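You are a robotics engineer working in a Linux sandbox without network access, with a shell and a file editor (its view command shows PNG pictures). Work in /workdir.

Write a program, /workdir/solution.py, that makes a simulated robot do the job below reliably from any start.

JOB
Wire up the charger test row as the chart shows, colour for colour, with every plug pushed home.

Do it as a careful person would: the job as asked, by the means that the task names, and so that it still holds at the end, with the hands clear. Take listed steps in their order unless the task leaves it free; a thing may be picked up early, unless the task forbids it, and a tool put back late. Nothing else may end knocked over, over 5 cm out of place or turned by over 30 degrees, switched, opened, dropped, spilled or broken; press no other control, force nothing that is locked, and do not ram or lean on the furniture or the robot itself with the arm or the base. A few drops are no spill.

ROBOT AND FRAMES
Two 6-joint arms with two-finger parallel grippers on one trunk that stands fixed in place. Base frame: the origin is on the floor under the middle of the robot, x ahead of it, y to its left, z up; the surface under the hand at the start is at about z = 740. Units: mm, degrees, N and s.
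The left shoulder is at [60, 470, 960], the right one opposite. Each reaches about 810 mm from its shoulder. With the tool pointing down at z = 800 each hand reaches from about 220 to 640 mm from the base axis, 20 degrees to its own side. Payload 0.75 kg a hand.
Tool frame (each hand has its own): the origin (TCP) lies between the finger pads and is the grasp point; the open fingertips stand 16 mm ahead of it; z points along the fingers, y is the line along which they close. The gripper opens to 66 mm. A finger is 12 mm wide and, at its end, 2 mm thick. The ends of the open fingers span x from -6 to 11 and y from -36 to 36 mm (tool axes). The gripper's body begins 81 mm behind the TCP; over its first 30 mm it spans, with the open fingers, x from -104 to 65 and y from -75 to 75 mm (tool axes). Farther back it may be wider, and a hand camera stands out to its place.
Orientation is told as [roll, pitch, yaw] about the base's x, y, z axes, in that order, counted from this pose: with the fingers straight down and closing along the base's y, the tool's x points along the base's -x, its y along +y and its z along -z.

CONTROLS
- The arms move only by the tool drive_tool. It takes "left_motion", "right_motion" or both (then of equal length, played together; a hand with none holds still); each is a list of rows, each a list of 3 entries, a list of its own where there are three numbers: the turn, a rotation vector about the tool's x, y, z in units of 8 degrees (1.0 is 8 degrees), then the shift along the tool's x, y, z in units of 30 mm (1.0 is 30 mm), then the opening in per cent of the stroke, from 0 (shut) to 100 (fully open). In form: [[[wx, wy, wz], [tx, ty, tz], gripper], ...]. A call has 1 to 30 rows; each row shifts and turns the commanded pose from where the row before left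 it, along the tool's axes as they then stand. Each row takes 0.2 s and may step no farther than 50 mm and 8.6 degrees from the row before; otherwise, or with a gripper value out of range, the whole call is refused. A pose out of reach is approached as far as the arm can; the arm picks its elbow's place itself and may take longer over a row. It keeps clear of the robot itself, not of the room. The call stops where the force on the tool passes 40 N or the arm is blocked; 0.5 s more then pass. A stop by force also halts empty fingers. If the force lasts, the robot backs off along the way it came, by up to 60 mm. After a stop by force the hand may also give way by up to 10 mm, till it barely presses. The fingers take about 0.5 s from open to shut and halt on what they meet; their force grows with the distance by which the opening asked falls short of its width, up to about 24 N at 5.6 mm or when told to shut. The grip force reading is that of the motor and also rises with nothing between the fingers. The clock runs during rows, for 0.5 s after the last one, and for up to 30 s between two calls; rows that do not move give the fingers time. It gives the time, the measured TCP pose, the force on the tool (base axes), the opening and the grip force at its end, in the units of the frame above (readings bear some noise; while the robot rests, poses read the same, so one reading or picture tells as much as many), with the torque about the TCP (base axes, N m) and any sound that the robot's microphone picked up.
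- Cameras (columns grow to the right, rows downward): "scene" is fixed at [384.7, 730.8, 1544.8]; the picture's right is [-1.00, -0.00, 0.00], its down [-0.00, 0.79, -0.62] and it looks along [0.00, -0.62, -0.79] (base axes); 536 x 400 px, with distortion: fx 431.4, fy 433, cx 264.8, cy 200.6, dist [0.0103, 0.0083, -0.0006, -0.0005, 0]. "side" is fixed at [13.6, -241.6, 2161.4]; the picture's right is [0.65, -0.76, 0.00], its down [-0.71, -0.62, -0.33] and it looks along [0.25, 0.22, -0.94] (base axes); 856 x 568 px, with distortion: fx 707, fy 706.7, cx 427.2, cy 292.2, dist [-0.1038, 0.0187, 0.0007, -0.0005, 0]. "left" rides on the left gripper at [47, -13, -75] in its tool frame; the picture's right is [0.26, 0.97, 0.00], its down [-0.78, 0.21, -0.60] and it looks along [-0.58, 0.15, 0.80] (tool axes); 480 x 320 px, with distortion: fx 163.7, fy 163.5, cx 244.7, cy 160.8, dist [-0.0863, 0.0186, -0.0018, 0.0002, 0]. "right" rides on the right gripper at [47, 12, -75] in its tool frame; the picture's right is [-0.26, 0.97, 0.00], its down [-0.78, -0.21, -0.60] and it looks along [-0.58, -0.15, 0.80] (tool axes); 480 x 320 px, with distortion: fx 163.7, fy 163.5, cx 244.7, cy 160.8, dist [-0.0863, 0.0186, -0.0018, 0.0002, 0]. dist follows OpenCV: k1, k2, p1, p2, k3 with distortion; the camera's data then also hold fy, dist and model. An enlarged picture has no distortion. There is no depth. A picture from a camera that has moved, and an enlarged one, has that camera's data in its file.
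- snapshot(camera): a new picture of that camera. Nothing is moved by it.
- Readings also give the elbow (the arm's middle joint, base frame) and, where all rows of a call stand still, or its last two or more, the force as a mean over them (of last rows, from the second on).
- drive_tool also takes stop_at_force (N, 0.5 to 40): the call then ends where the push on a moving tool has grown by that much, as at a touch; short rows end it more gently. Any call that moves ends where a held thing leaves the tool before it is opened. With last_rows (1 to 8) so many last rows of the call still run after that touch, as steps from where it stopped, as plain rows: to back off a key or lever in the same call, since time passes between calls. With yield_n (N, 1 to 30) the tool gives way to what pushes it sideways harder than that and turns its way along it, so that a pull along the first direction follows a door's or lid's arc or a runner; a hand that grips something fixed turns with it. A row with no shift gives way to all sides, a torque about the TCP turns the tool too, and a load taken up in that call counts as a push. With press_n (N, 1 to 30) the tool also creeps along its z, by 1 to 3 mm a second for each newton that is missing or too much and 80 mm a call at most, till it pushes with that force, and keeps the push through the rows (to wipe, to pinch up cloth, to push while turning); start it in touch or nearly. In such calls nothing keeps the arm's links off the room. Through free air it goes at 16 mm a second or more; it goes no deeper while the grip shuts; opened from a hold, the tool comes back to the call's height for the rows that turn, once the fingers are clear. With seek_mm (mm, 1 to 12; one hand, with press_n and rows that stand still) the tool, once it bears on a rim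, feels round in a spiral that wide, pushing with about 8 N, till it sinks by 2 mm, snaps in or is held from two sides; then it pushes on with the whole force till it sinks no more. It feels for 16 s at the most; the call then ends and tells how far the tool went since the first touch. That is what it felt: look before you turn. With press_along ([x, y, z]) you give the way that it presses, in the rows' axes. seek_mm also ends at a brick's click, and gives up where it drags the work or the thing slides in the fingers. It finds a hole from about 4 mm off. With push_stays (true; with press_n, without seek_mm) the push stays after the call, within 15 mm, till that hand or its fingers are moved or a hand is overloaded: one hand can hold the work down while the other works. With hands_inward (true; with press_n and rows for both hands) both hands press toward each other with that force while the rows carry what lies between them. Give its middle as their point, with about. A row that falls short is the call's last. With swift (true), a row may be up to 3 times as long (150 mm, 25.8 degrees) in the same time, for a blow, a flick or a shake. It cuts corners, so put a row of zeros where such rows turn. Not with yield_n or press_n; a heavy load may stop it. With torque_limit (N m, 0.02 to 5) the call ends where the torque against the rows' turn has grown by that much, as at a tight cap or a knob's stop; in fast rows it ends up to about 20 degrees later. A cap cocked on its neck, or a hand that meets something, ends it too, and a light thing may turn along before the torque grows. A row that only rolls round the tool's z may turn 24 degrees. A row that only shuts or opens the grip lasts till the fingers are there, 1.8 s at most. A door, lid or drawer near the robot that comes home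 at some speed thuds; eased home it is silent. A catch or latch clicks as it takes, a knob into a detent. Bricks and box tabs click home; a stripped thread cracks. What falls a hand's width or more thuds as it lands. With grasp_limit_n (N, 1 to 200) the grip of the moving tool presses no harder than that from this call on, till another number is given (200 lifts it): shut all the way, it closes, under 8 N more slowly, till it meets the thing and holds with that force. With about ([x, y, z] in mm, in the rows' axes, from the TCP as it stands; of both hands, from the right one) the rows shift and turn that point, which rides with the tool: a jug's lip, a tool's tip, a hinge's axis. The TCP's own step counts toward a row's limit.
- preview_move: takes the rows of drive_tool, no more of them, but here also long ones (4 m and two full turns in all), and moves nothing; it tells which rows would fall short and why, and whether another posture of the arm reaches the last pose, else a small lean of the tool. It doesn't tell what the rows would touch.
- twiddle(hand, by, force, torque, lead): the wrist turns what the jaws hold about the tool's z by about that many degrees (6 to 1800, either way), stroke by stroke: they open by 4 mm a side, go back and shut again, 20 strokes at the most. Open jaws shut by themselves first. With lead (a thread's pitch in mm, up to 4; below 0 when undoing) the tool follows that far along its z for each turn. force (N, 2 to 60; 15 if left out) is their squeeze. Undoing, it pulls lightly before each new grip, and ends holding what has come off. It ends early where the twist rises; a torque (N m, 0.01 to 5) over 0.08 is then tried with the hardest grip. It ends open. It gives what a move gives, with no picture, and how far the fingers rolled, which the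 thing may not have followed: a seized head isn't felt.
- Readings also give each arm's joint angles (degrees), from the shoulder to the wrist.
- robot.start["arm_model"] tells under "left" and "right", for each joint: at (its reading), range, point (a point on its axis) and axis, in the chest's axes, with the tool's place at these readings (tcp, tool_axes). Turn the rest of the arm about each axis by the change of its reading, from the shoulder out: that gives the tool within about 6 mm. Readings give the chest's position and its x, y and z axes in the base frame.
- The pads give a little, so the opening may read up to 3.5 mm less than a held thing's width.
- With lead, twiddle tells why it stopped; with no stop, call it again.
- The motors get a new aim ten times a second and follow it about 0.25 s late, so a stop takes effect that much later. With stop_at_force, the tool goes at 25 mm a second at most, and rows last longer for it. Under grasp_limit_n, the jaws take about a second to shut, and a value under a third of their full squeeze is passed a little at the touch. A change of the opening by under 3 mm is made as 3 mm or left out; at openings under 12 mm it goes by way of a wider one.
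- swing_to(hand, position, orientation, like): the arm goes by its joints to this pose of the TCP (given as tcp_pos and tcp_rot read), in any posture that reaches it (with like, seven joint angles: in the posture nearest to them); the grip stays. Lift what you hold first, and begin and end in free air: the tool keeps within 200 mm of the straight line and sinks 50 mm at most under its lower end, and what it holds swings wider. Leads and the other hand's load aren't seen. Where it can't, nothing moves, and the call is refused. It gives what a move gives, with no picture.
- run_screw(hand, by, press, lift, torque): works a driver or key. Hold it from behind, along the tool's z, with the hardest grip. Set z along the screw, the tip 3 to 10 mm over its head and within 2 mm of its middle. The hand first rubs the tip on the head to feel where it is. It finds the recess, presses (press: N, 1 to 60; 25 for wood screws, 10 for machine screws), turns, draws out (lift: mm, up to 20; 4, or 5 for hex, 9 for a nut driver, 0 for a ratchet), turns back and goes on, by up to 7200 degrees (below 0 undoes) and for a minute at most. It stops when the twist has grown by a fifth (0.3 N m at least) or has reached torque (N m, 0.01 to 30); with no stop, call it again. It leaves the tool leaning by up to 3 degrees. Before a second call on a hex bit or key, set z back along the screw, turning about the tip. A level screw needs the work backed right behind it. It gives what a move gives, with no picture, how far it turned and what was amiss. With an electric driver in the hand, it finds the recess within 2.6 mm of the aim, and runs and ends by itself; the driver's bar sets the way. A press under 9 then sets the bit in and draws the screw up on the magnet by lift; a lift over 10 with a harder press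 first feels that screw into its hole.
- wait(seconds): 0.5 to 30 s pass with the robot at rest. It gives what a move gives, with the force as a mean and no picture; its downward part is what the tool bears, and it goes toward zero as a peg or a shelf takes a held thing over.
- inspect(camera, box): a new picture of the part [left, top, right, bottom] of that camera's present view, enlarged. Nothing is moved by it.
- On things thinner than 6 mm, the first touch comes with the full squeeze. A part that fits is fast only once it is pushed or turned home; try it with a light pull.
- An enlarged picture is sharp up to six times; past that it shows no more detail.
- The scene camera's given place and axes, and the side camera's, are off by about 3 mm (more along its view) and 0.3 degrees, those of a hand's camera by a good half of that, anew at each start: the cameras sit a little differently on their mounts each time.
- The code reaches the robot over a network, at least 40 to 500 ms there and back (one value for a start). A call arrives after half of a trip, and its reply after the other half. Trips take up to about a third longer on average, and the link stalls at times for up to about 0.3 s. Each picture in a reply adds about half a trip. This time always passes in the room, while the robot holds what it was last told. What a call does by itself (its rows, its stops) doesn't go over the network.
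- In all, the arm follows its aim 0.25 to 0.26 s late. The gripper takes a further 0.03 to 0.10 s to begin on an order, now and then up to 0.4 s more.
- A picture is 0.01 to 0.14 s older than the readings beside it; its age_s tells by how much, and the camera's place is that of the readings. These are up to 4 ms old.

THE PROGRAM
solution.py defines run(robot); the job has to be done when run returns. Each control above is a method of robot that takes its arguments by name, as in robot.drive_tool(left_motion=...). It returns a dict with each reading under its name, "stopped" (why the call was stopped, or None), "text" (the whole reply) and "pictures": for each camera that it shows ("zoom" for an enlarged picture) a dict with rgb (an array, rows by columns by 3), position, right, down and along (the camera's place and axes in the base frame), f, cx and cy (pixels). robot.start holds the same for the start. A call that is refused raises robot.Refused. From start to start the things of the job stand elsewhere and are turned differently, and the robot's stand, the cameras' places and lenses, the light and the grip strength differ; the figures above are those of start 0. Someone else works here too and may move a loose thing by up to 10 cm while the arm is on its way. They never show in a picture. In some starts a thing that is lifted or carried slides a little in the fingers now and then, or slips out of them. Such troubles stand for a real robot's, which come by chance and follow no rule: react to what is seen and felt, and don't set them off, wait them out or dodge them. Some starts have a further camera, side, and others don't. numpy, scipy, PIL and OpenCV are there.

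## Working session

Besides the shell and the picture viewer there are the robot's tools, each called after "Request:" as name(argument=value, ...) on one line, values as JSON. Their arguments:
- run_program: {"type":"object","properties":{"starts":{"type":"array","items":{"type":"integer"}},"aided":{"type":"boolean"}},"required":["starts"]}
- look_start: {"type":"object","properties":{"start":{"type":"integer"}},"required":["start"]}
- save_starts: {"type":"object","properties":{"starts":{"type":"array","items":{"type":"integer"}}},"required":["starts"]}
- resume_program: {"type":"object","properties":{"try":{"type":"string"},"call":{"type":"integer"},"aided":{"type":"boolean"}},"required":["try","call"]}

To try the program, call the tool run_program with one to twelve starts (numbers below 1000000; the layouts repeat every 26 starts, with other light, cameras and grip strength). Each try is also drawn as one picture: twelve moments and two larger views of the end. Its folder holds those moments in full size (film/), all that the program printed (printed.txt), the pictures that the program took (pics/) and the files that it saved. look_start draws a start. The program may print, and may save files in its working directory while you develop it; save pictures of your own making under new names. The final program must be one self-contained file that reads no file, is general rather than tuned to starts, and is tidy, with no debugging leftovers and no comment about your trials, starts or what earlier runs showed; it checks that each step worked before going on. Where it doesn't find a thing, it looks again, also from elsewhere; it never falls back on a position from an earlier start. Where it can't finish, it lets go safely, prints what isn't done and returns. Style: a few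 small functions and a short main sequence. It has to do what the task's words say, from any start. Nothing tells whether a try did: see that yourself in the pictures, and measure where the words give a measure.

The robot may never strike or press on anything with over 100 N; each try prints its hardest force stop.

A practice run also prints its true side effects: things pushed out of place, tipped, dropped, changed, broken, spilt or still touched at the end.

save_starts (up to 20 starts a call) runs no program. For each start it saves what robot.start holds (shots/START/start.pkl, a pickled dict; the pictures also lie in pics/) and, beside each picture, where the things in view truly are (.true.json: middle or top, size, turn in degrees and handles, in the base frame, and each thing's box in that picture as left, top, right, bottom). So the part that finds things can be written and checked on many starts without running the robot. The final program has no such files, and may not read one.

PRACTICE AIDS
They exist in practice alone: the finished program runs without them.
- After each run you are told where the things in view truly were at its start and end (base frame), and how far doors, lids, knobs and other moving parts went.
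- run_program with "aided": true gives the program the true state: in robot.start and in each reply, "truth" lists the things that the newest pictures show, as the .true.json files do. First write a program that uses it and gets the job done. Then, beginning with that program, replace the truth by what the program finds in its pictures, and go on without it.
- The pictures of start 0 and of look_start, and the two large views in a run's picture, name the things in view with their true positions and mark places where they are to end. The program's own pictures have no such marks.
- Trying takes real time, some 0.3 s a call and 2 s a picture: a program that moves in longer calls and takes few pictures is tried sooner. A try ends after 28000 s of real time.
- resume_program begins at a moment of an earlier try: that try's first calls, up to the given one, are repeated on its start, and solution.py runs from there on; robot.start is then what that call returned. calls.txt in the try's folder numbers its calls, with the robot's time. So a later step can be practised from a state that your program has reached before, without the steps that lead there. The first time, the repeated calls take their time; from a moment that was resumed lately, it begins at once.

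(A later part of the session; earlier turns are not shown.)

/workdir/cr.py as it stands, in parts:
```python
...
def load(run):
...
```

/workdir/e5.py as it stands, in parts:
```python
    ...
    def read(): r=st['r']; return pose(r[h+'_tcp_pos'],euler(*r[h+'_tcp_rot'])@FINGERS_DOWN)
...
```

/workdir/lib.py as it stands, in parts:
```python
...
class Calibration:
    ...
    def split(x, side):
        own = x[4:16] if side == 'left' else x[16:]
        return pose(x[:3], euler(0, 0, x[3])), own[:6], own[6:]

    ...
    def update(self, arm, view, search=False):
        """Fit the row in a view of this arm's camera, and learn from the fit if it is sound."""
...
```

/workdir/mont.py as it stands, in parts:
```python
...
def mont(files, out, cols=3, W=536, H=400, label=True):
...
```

View /workdir/runs/043_start132/film.png

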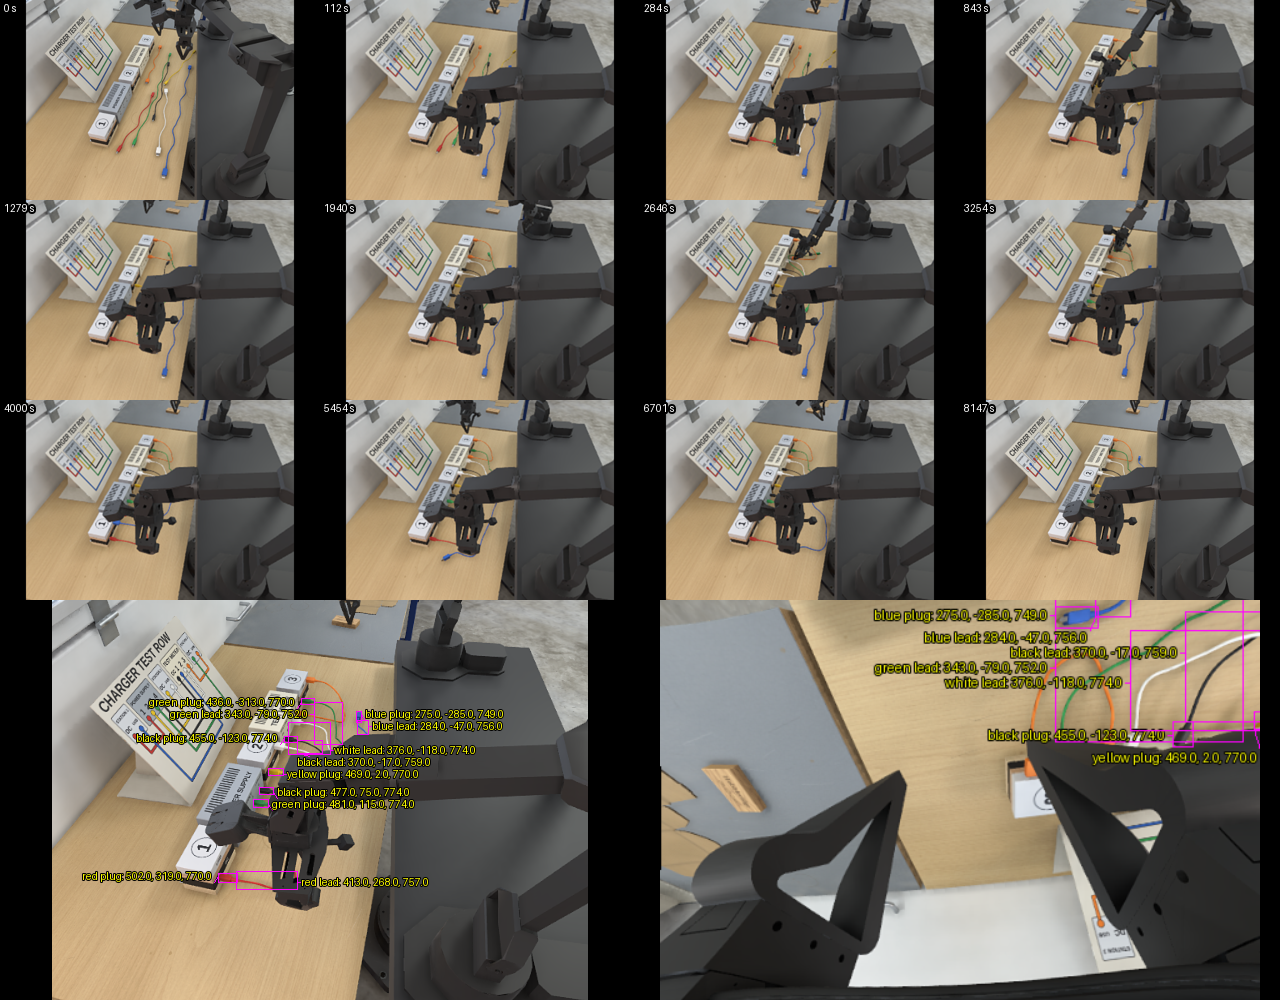

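```bash
cd /workdir && cat > p1.py <<'E'
import sys,glob,json,os,numpy as np
run=sys.argv[1]; T={int(l.split()[0]):float(l.split()[1]) for l in open(run+'/calls.txt') if l[0].isdigit()}
rows=[]
for f in glob.glob(run+'/pics/*_zoom.json'):
    n=int(os.path.basename(f).split('_')[0]); d=json.load(open(f)); rows.append((n,d))
rows.sort(key=lambda r:r[0])
if len(sys.argv)==2: print(rows[-1][1], len(rows)); print([r[0] for r in rows[-12:]]); print(open(run+'/calls.txt').read()[-400:])
E
python3 p1.py runs/043_start132; cat mont.py; awk '$2>3400 && !s {print; s=1} $2>4000 && !t {print; t=1}' runs/043_start132/calls.txt
```

```text
{'position': [385.9, -333.3, 974.9], 'right': [0.3037, 0.952, -0.0376], 'down': [0.705, -0.1981, 0.681], 'along': [0.6409, -0.2334, -0.7313], 'f': 326.6, 'cx': 234.9, 'cy': 351.4, 'age_s': 0.097} 1432
[5278, 5280, 5283, 5288, 5290, 5293, 5315, 5317, 5320, 5322, 5324, 5326]
20.8 s drive_tool
5218 8122.8 s drive_tool
5219 8125.5 s drive_tool
5220 8125.6 s inspect
5221 8128.1 s drive_tool
5222 8128.2 s inspect
5223 8132.1 s drive_tool
5224 8135.5 s drive_tool
5225 8135.6 s inspect
5226 8138.3 s drive_tool
5227 8138.4 s inspect
5228 8140.3 s drive_tool
5229 8140.4 s inspect
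5230 8143.5 s drive_tool
5231 8143.5 s inspect
5232 8145.0 s drive_tool
5233 8147.2 s drive_tool

import sys, cv2, numpy as np
def mont(files, out, cols=3, W=536, H=400, label=True):
    ims=[]
    for f in files:
        im=cv2.imread(f) if isinstance(f,str) else f
        k=min(W/im.shape[1],H/im.shape[0])
        im=cv2.resize(im,None,fx=k,fy=k,interpolation=cv2.INTER_AREA if k<1 else cv2.INTER_CUBIC)
        c=np.zeros((H,W,3),np.uint8); c[:min(H,im.shape[0]),:min(W,im.shape[1])]=im[:H,:W]
        if label and isinstance(f,str): cv2.putText(c,f.split('/')[-1][:-4],(4,14),0,0.5,(0,0,255),1)
        ims.append(c)
    while len(ims)%cols: ims.append(np.zeros((H,W,3),np.uint8))
    cv2.imwrite(out,np.vstack([np.hstack(ims[i:i+cols]) for i in range(0,len(ims),cols)]))
if __name__=='__main__':
    out=sys.argv[1]; cols=int(sys.argv[2]); W=int(sys.argv[3]); H=int(sys.argv[4])
    mont(sys.argv[5:],out,cols,W,H)
2304 3401.0 s drive_tool
2673 4000.2 s drive_tool
```

```bash
cd /workdir && cat > p1.py <<'E'
import sys,glob,json,os,numpy as np
from mont import mont
run=sys.argv[1]; lo,hi=int(sys.argv[2]),int(sys.argv[3]); want=[float(z) for z in sys.argv[4].split(',')]
rows=sorted((int(os.path.basename(f).split('_')[0]),f) for f in glob.glob(run+'/pics/*_zoom.json'))
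out=[];seq=''
for n,f in rows:
    if lo<=n<hi:
        z=json.load(open(f))['f']/163.3
        k=min((1,1.6,1.7,2.2,3,3.5,4),key=lambda w:abs(w-z)); seq+={1:'C',1.6:'L',1.7:'.',2.2:'c',3:'e',3.5:'g',4:'h'}[k]
        if k==2.2: seq=seq[:-1]+f' {n}c'
        if k in want: out.append(f[:-4]+'png')
print(seq); print(len(out))
if len(sys.argv)>5: mont(out[:int(sys.argv[5])],'m.png',6,300,200)
E
python3 p1.py runs/043_start132 2300 5400 1.6,2.2 42
```

```text
LLLLLLLLLL 2325cghChLLLLLLLLLLLLLLLLLL 2426cghLLLLLLLLLLLLLLLLLLLL 2495cgLLLLLLLLLLLLLL 2550cghLLLLLLLLLLLLLLLLLLL 2614cg 2627c 2630cLLLLLLLLLLLLL 2675cghChLLLL 2723cgLLLL 2757cgLLLLLghL 2816c 2818c 2821c 2823c 2825cgghCh 2866c 2868c 2870c 2873c 2875cLLLLLLLL 2898cgLLLLLLLLLLLLLLLLLLLLL 2968cg 2981cg 2994cghLLLLLLLLLLLLLLLLLL 3056cgLLLLLLLLLLLLLLLLLL 3115cghLLLLLLLLLLLLLLLLLLL 3180cgLLLLLLLLLLLLLLLLLL 3237c 3239cLLLLLLLLLLLLLLLLLL 3298cgLLLLLLLLLLLLLLLLLLL 3362cghLLLLLLLLLLLLLLLLLLL 3426cgLLLLLLLLLLLLLLLLLLLL 3492cgLLLLLLLLLLLLLLLL 3545cgLLLLLLLLLLLLLLLLL 3606cghLLLLLLLLLLLLLLLLLLLLLL 3673cgLLLLLLLLLLLLLLLLLL 3731cgLLLLLLLLLLLLLLLLLLLLL 3795c 3798cLLLLLLLLLLLLLLLL 3851c 3854cLLLLLLLLLLLLLLLLL 3913cghLLLLLLLLLLLLLLLLLLL 3982cgLLLLLLLLLLLLLLLLLLLLLL 4054cgLLLLLLLLLLLLLLLLL 4110cghLLLLLLLLLLLLLLLLLLL 4177cgLLLLLLLLLLLLLLLLLL 4240c 4243cgLLLLLLLLLLLLLL 4292c 4294cgLLLLLLLLLLLLLLLLL 4350c 4352cg 4367cghLLLLLLLLLLLLLLLLLLLLL 4435c 4438cgLLLLLLLLLLLLLLLLLLLLL 4506c 4508cgLLLLLLLLLLLLLLLLL 4564cgLLLLLLLLLLLLLLL 4617c 4620cgLLLLLLLLLLLLLLLLLLLLL 4687cgLLLLLLLLLLLLLL 4742c 4745cgLLLLLLLLLLLLLLLLLLLL 4809cg 4820c 4823cLLLLLLLLLLLLLLLL 4880c 4883cLLLLLLLLLLLLLLLLLLLL 4945cgLLLLLLLLLLLLLLLLLLL 5007c 5009cLLLLLLLLLLLLLLLLL 5063cghLLLLLLLLLLLLLLLLLLLL 5133cgLLLLLLLLLLLLLLLL 5188cgLLLLLLLLLLLLLLLLLLL 5253cgL 5274c 5276cg 5280c 5283cg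 5290cg 5315c 5317c 5320c 5322cg 5326c
881
```

View /workdir/m.png

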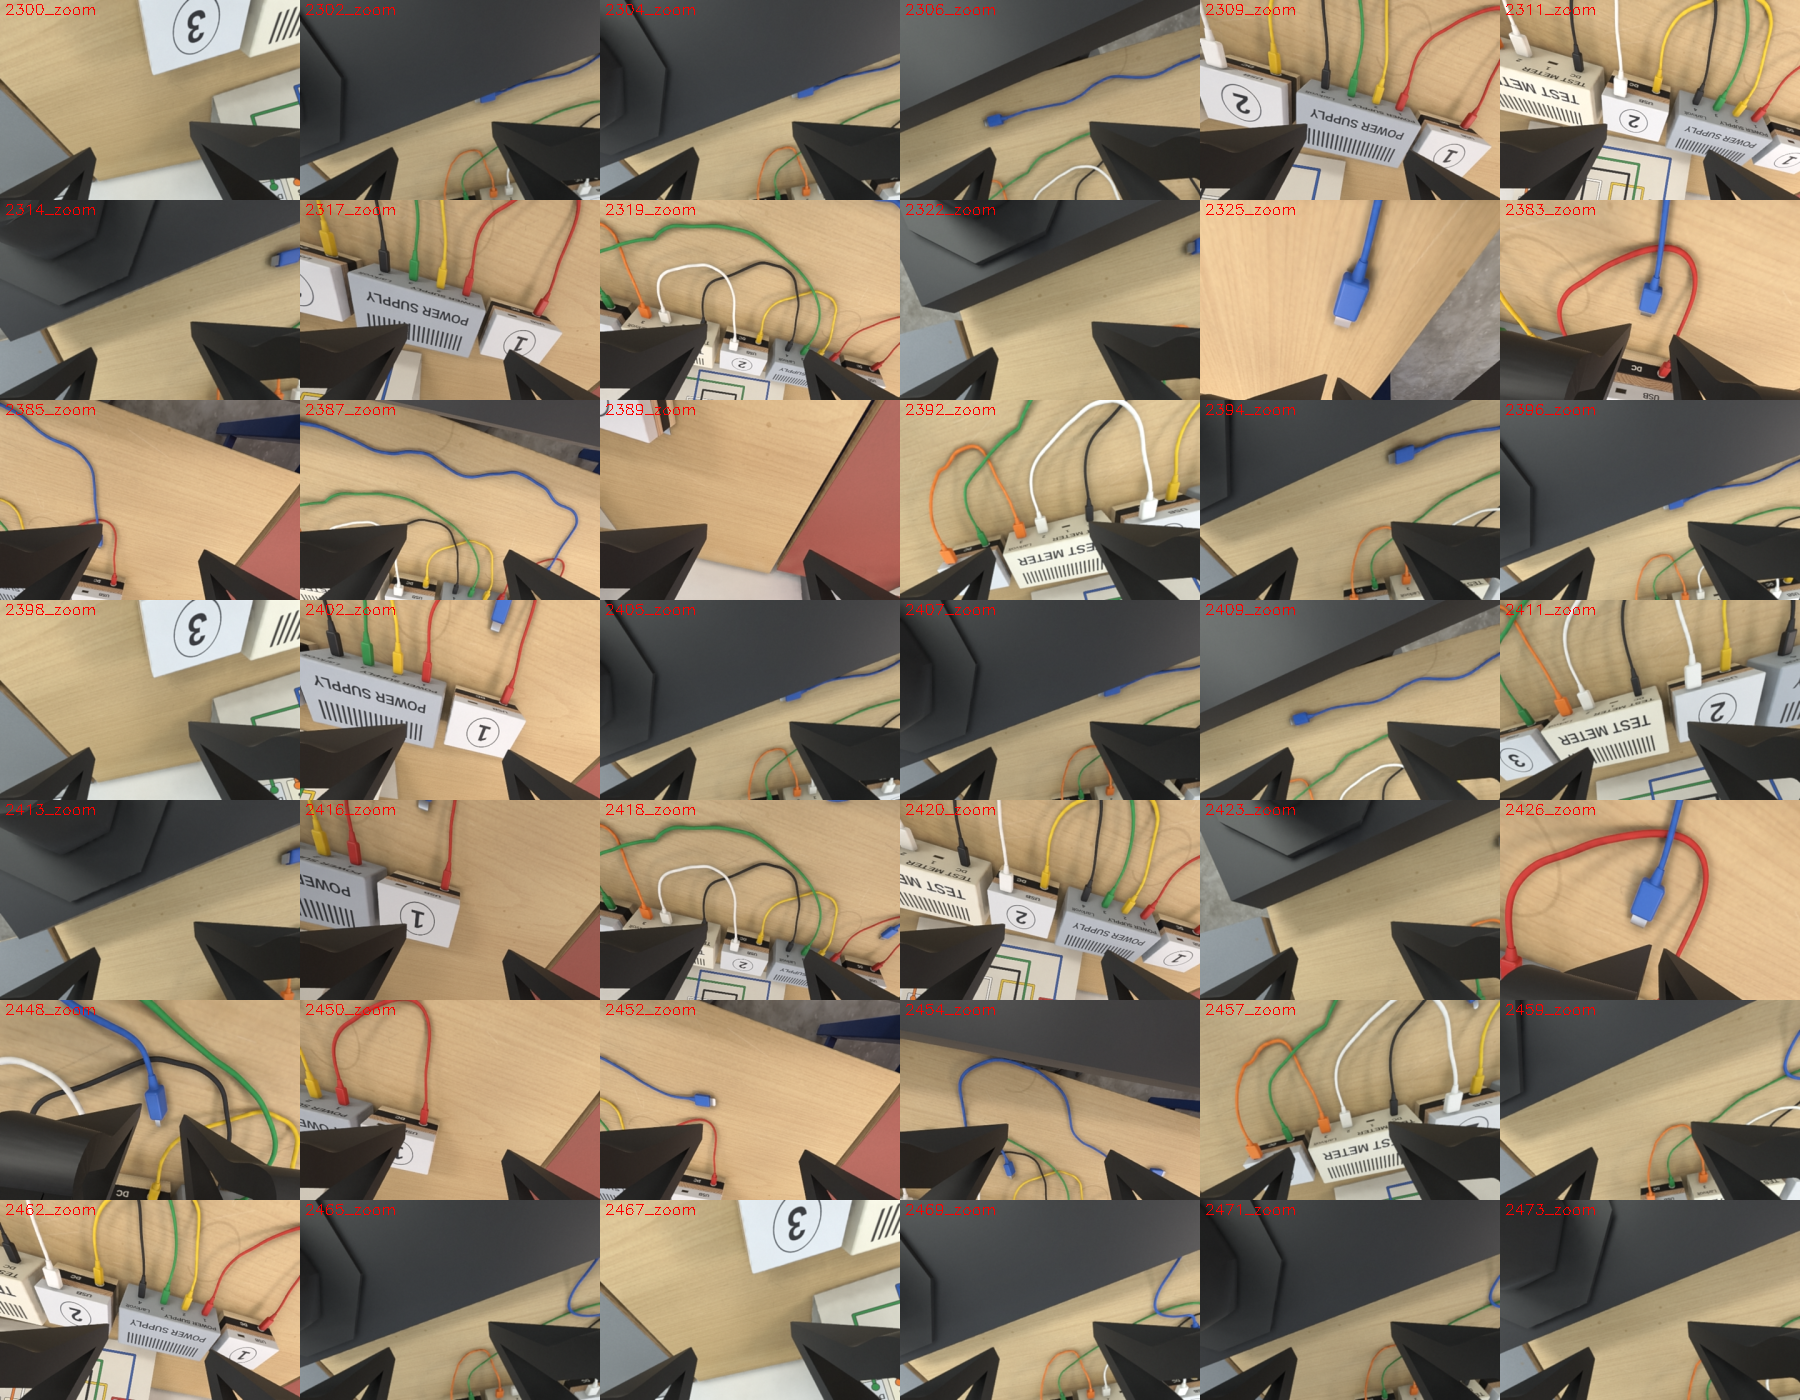

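```bash
cd /workdir && python3 p1.py runs/043_start132 2000 3900 2.2 48 | head -1 | sed 's/LL*/L/g'
```

```text
ghL 2057cghL 2127cghChL 2180cghL 2210c 2212cL 2235cghChhL 2325cghChL 2426cghL 2495cgL 2550cghL 2614cg 2627c 2630cL 2675cghChL 2723cgL 2757cgLghL 2816c 2818c 2821c 2823c 2825cgghCh 2866c 2868c 2870c 2873c 2875cL 2898cgL 2968cg 2981cg 2994cghL 3056cgL 3115cghL 3180cgL 3237c 3239cL 3298cgL 3362cghL 3426cgL 3492cgL 3545cgL 3606cghL 3673cgL 3731cgL 3795c 3798cL 3851c 3854cL
```

View /workdir/m.png

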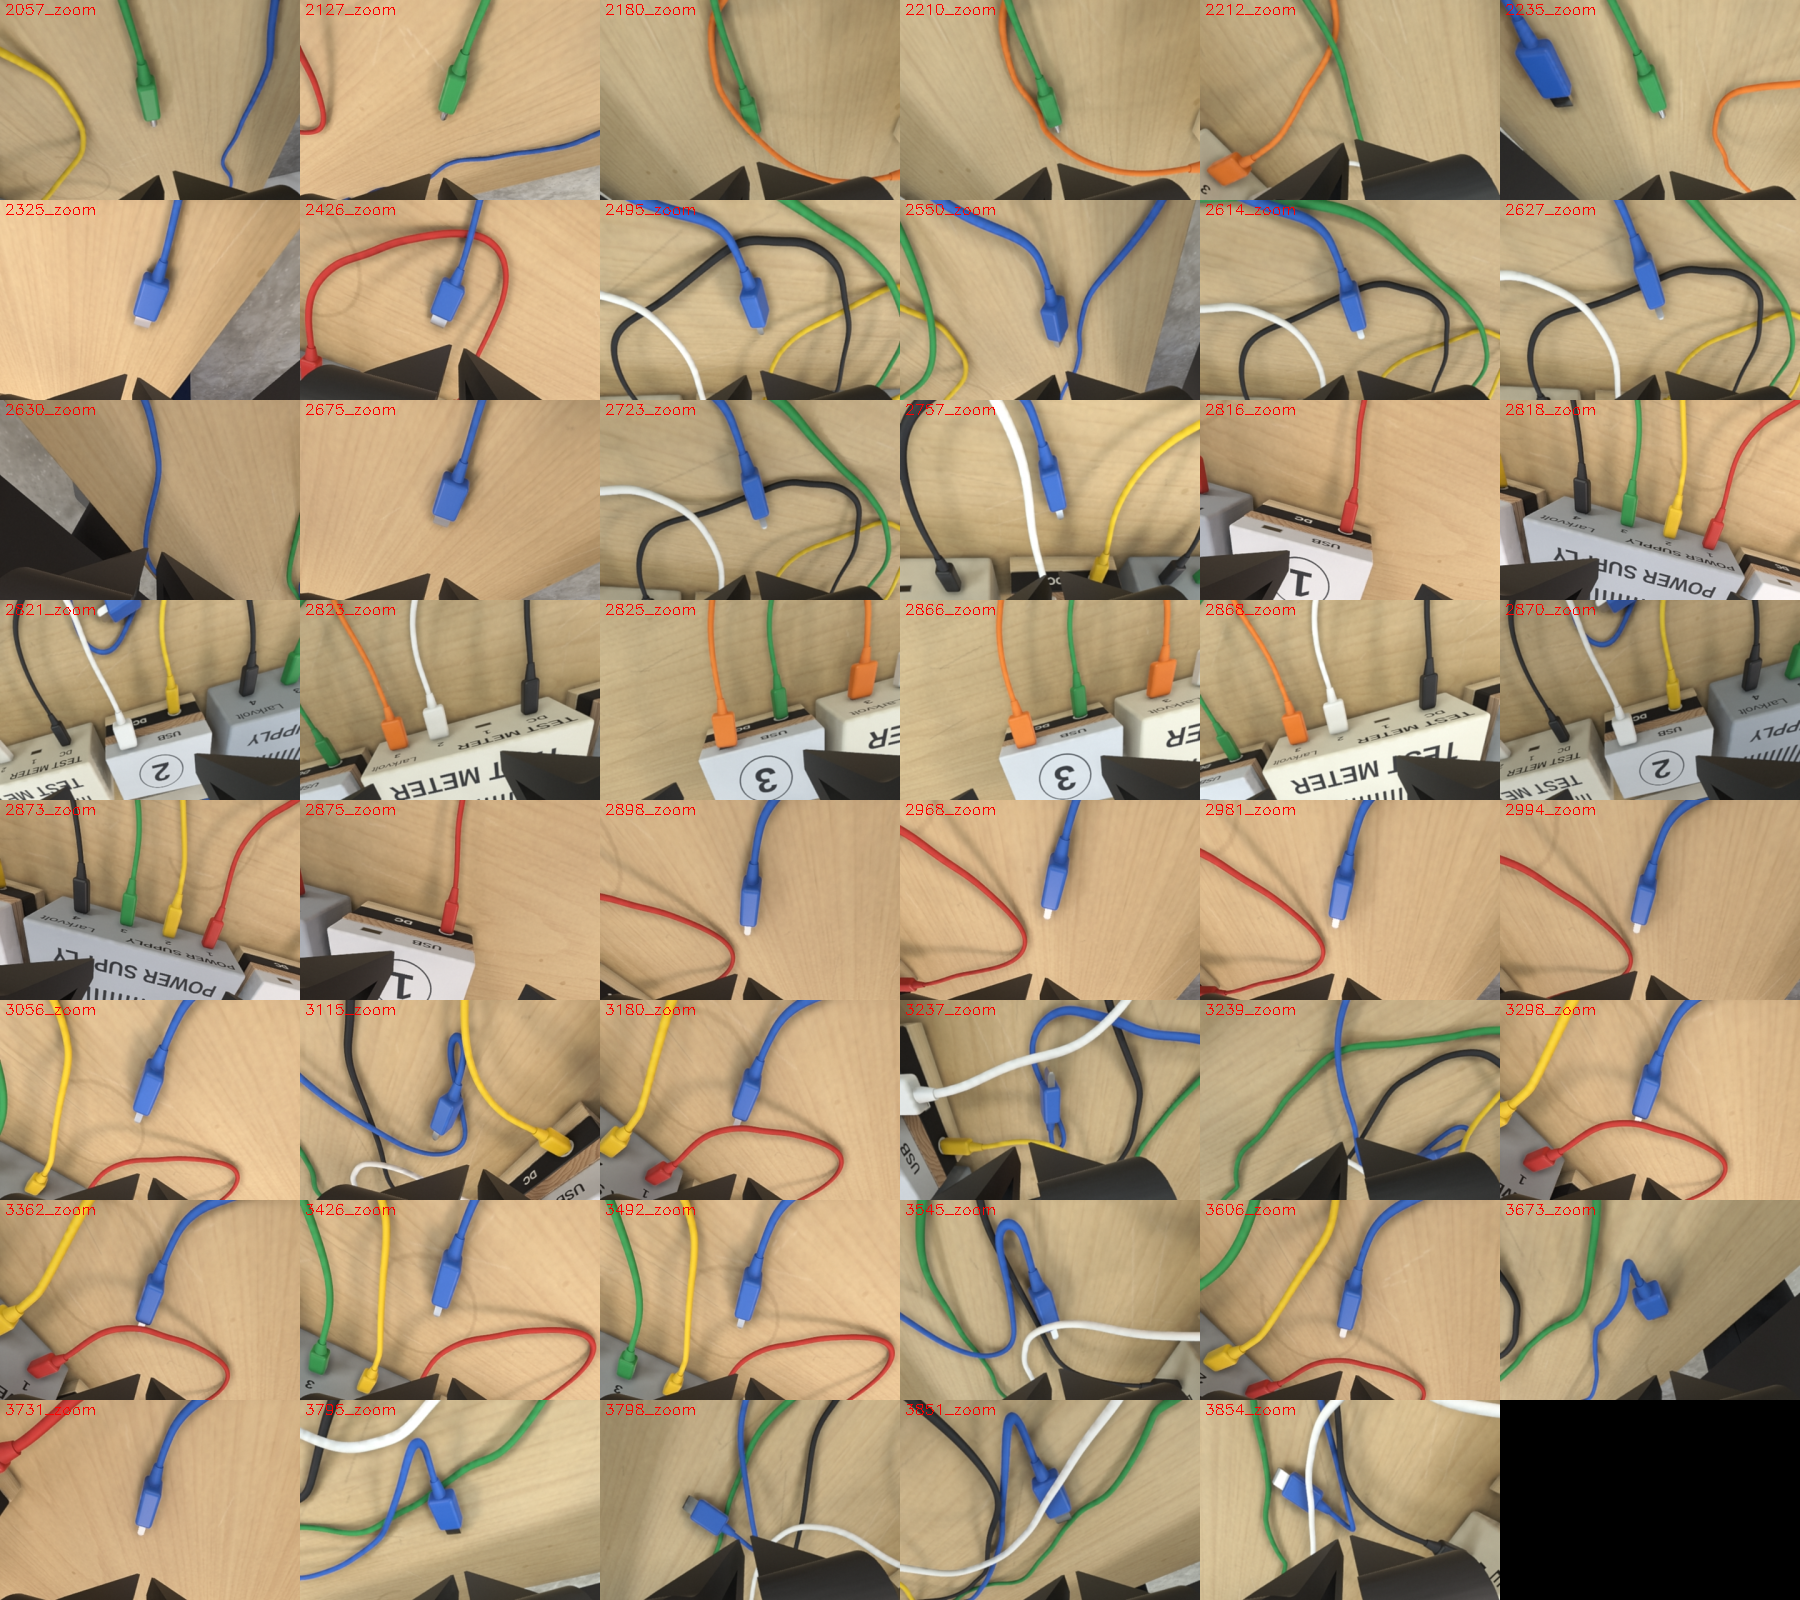

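```bash
cd /workdir && cat > r3.py <<'E'
import glob,re,sys
from collections import Counter
C=Counter(); runs=0; hit=Counter()
for f in sorted(glob.glob('runs/03[6-9]*/o.txt')+glob.glob('runs/04[0-2]*/o.txt')):
    runs+=1; jobs=[]
    for l in open(f):
        if l.startswith('JOB'): jobs.append(dict(c=l.split()[1],s=l.split()[3],h='HOIST' in l,lay=None,kind=None,home=False,on=False))
        elif not jobs: continue
        elif l.startswith('  plan'): jobs[-1].update(kind=l.split()[1],roll=float(l.split('lies')[1].split()[0]))
        elif l.startswith('  lay down'): jobs[-1]['lay']=re.sub(' +',' ',l[11:].strip())
        elif l.startswith('HOME'): jobs[-1]['home']=True
    jobs=[j for j in jobs if j['kind']]
    for i,j in enumerate(jobs):
        if j['c'] in('blue','white','orange') and j['lay']:
            n=[k for k in jobs[i+1:] if k['c']==j['c'] and k['s']==j['s']][:1]
            if n:
                r=abs(n[0]['roll']); b='flat' if r<25 else 'mid' if r<50 else 'side'
                C[j['c'],j['kind'],j['h'],b]+=1
    t=Counter(j['c'] for j in jobs if j['kind']=='turn')
    if t: print(f[5:-6],dict(t),open(f).read().split('END')[-1][:30].strip())
print(runs)
for k in sorted(C): print(k,C[k])
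E
python3 r3.py
```

```text
037_start82 {'blue': 4} 14 {} real 2053.1353900432587
037_start89 {'white': 6, 'orange': 5} 8 {'green': [(0.0, -292.0, 29
039_start90 {'orange': 2, 'blue': 7} 14 {} real 2678.4057273864746
039_start91 {'white': 1} 14 {} real 2105.250957250595
039_start95 {'orange': 16, 'white': 1} 13 {'orange': [(0.0, -219.5,
039_start96 {'white': 1} 14 {} real 1941.6718316078186
039_start97 {'white': 2} 14 {} real 1851.1483159065247
040_start100 {'blue': 2} 14 {} real 2250.0410828590393
040_start101 {'orange': 3} 14 {} real 2535.1171395778656
040_start106 {'blue': 2} 14 {} real 1901.4926717281342
041_start106 {'white': 3} 13 {'white': [(0.0, -27.0, 68
041_start113 {'white': 2} 14 {} real 1706.0621020793915
041_start114 {'blue': 1} 12 {'yellow': [(0.0, 179.5, 3
041_start121 {'orange': 3, 'white': 7} 14 {} real 2010.4068405628204
042_start125 {'blue': 1} 14 {} real 1777.3819711208344
042_start131 {'blue': 7} 14 {} real 2209.3672881126404
72
('blue', 'insert', False, 'flat') 5
('blue', 'stage', False, 'flat') 33
('blue', 'stage', False, 'mid') 2
('blue', 'stage', False, 'side') 1
('blue', 'stage', True, 'flat') 13
('blue', 'stage', True, 'mid') 4
('blue', 'stage', True, 'side') 5
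('blue', 'turn', False, 'flat') 3
('blue', 'turn', False, 'mid') 2
('blue', 'turn', False, 'side') 6
('blue', 'turn', True, 'flat') 4
('orange', 'insert', False, 'flat') 7
('orange', 'insert', True, 'flat') 1
('orange', 'stage', False, 'flat') 4
('orange', 'stage', False, 'mid') 1
('orange', 'stage', False, 'side') 3
('orange', 'stage', True, 'flat') 26
('orange', 'stage', True, 'side') 1
('orange', 'turn', False, 'flat') 1
('orange', 'turn', False, 'mid') 3
('orange', 'turn', False, 'side') 12
('white', 'insert', False, 'flat') 14
('white', 'insert', False, 'mid') 2
('white', 'insert', False, 'side') 2
('white', 'stage', False, 'flat') 38
('white', 'stage', False, 'mid') 3
('white', 'stage', True, 'flat') 79
('white', 'stage', True, 'mid') 2
('white', 'stage', True, 'side') 3
('white', 'turn', False, 'flat') 4
('white', 'turn', False, 'mid') 2
('white', 'turn', False, 'side') 5
('white', 'turn', True, 'flat') 2
```

```bash
cd /workdir && cat > p2.py <<'E'
import sys,glob,json,os,numpy as np,cv2
from mont import mont
# the last look at each of the five boxes
ims=[]
for run in sys.argv[1:]:
    rows=sorted((int(os.path.basename(f).split('_')[0]),f) for f in glob.glob(run+'/pics/*_zoom.json'))
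    c=[f for n,f in rows if abs(json.load(open(f))['f']/163.3-2.2)<0.2][-5:]
    for f in c:
        im=cv2.imread(f[:-4]+'png')[20:290,40:440].copy(); cv2.putText(im,run[-3:],(4,22),0,0.8,(0,0,255),2); ims.append(im)
mont(ims,'m.png',5,380,256)
E
python3 p2.py runs/043_start13[3-8]
```

```text
(no output)
```

View /workdir/m.png

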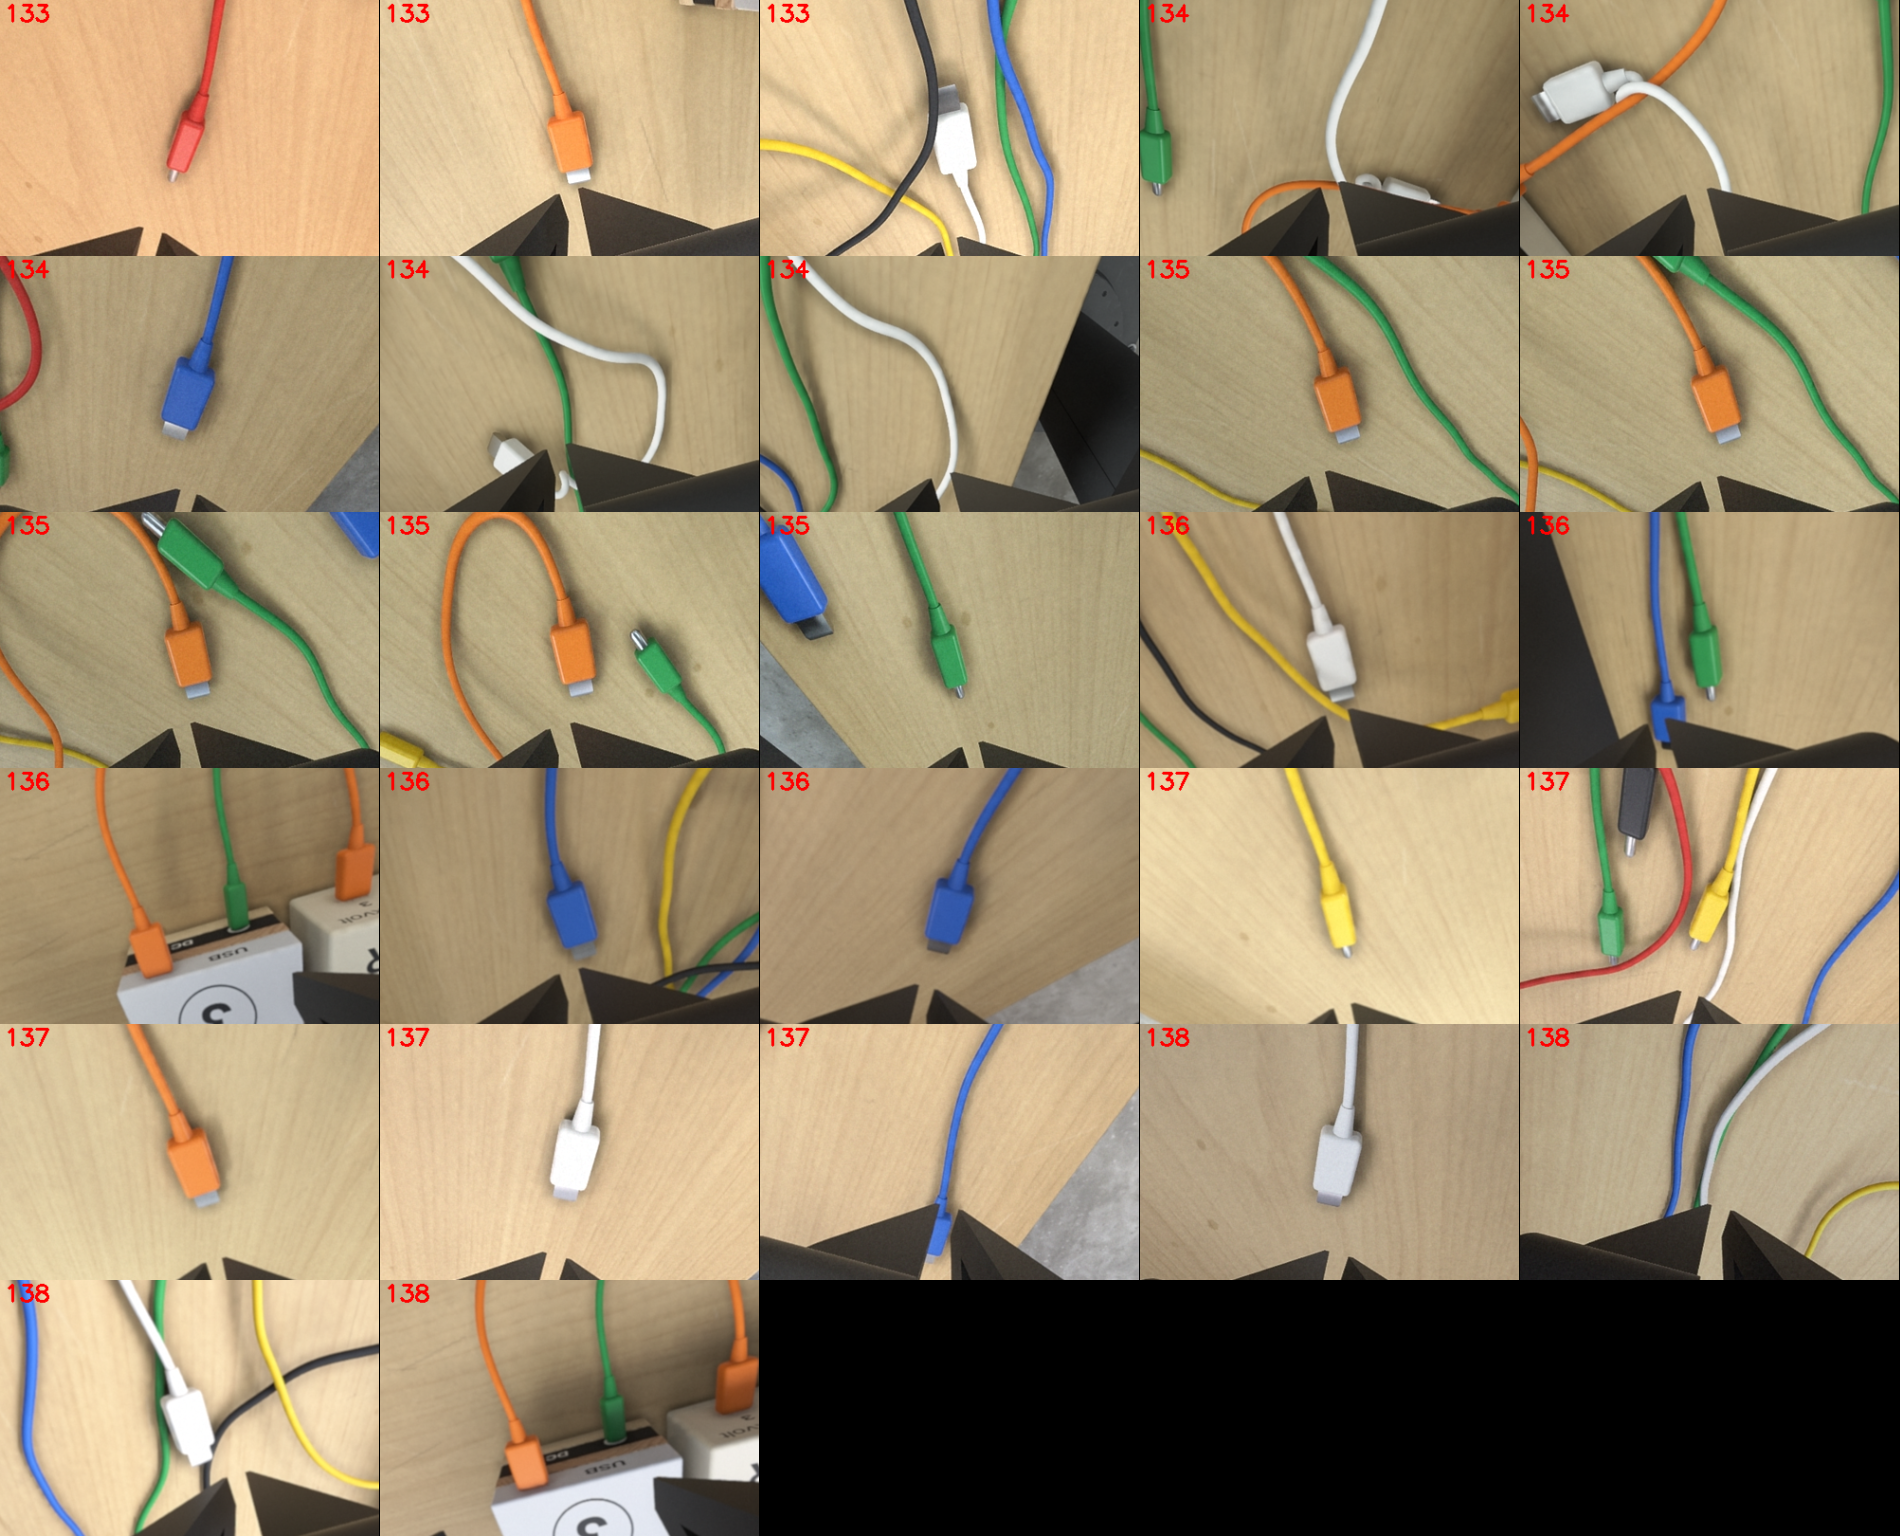

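```bash
cd /workdir && cat > p2.py <<'E'
import sys,glob,json,os,numpy as np,cv2
from mont import mont
# the last look at each of the five boxes
ims=[]
for run in sys.argv[1:]:
    rows=sorted((int(os.path.basename(f).split('_')[0]),f) for f in glob.glob(run+'/pics/*_zoom.json'))[-14:]
    fs=[json.load(open(f))['f'] for _,f in rows]; ref=min(fs[-4:])
    c=[f for (n,f),z in zip(rows,fs) if z<1.3*ref][-5:]
    for f in c:
        im=cv2.imread(f[:-4]+'png')[10:300,30:460].copy(); cv2.putText(im,run[-3:],(4,22),0,0.8,(0,0,255),2); ims.append(im)
mont(ims,'m.png',5,380,256)
E
python3 p2.py runs/043_start13[3-8]; cp m.png m1.png; python3 p2.py runs/043_start139 runs/043_start14?; cp m.png m2.png
```

```text
(no output)
```

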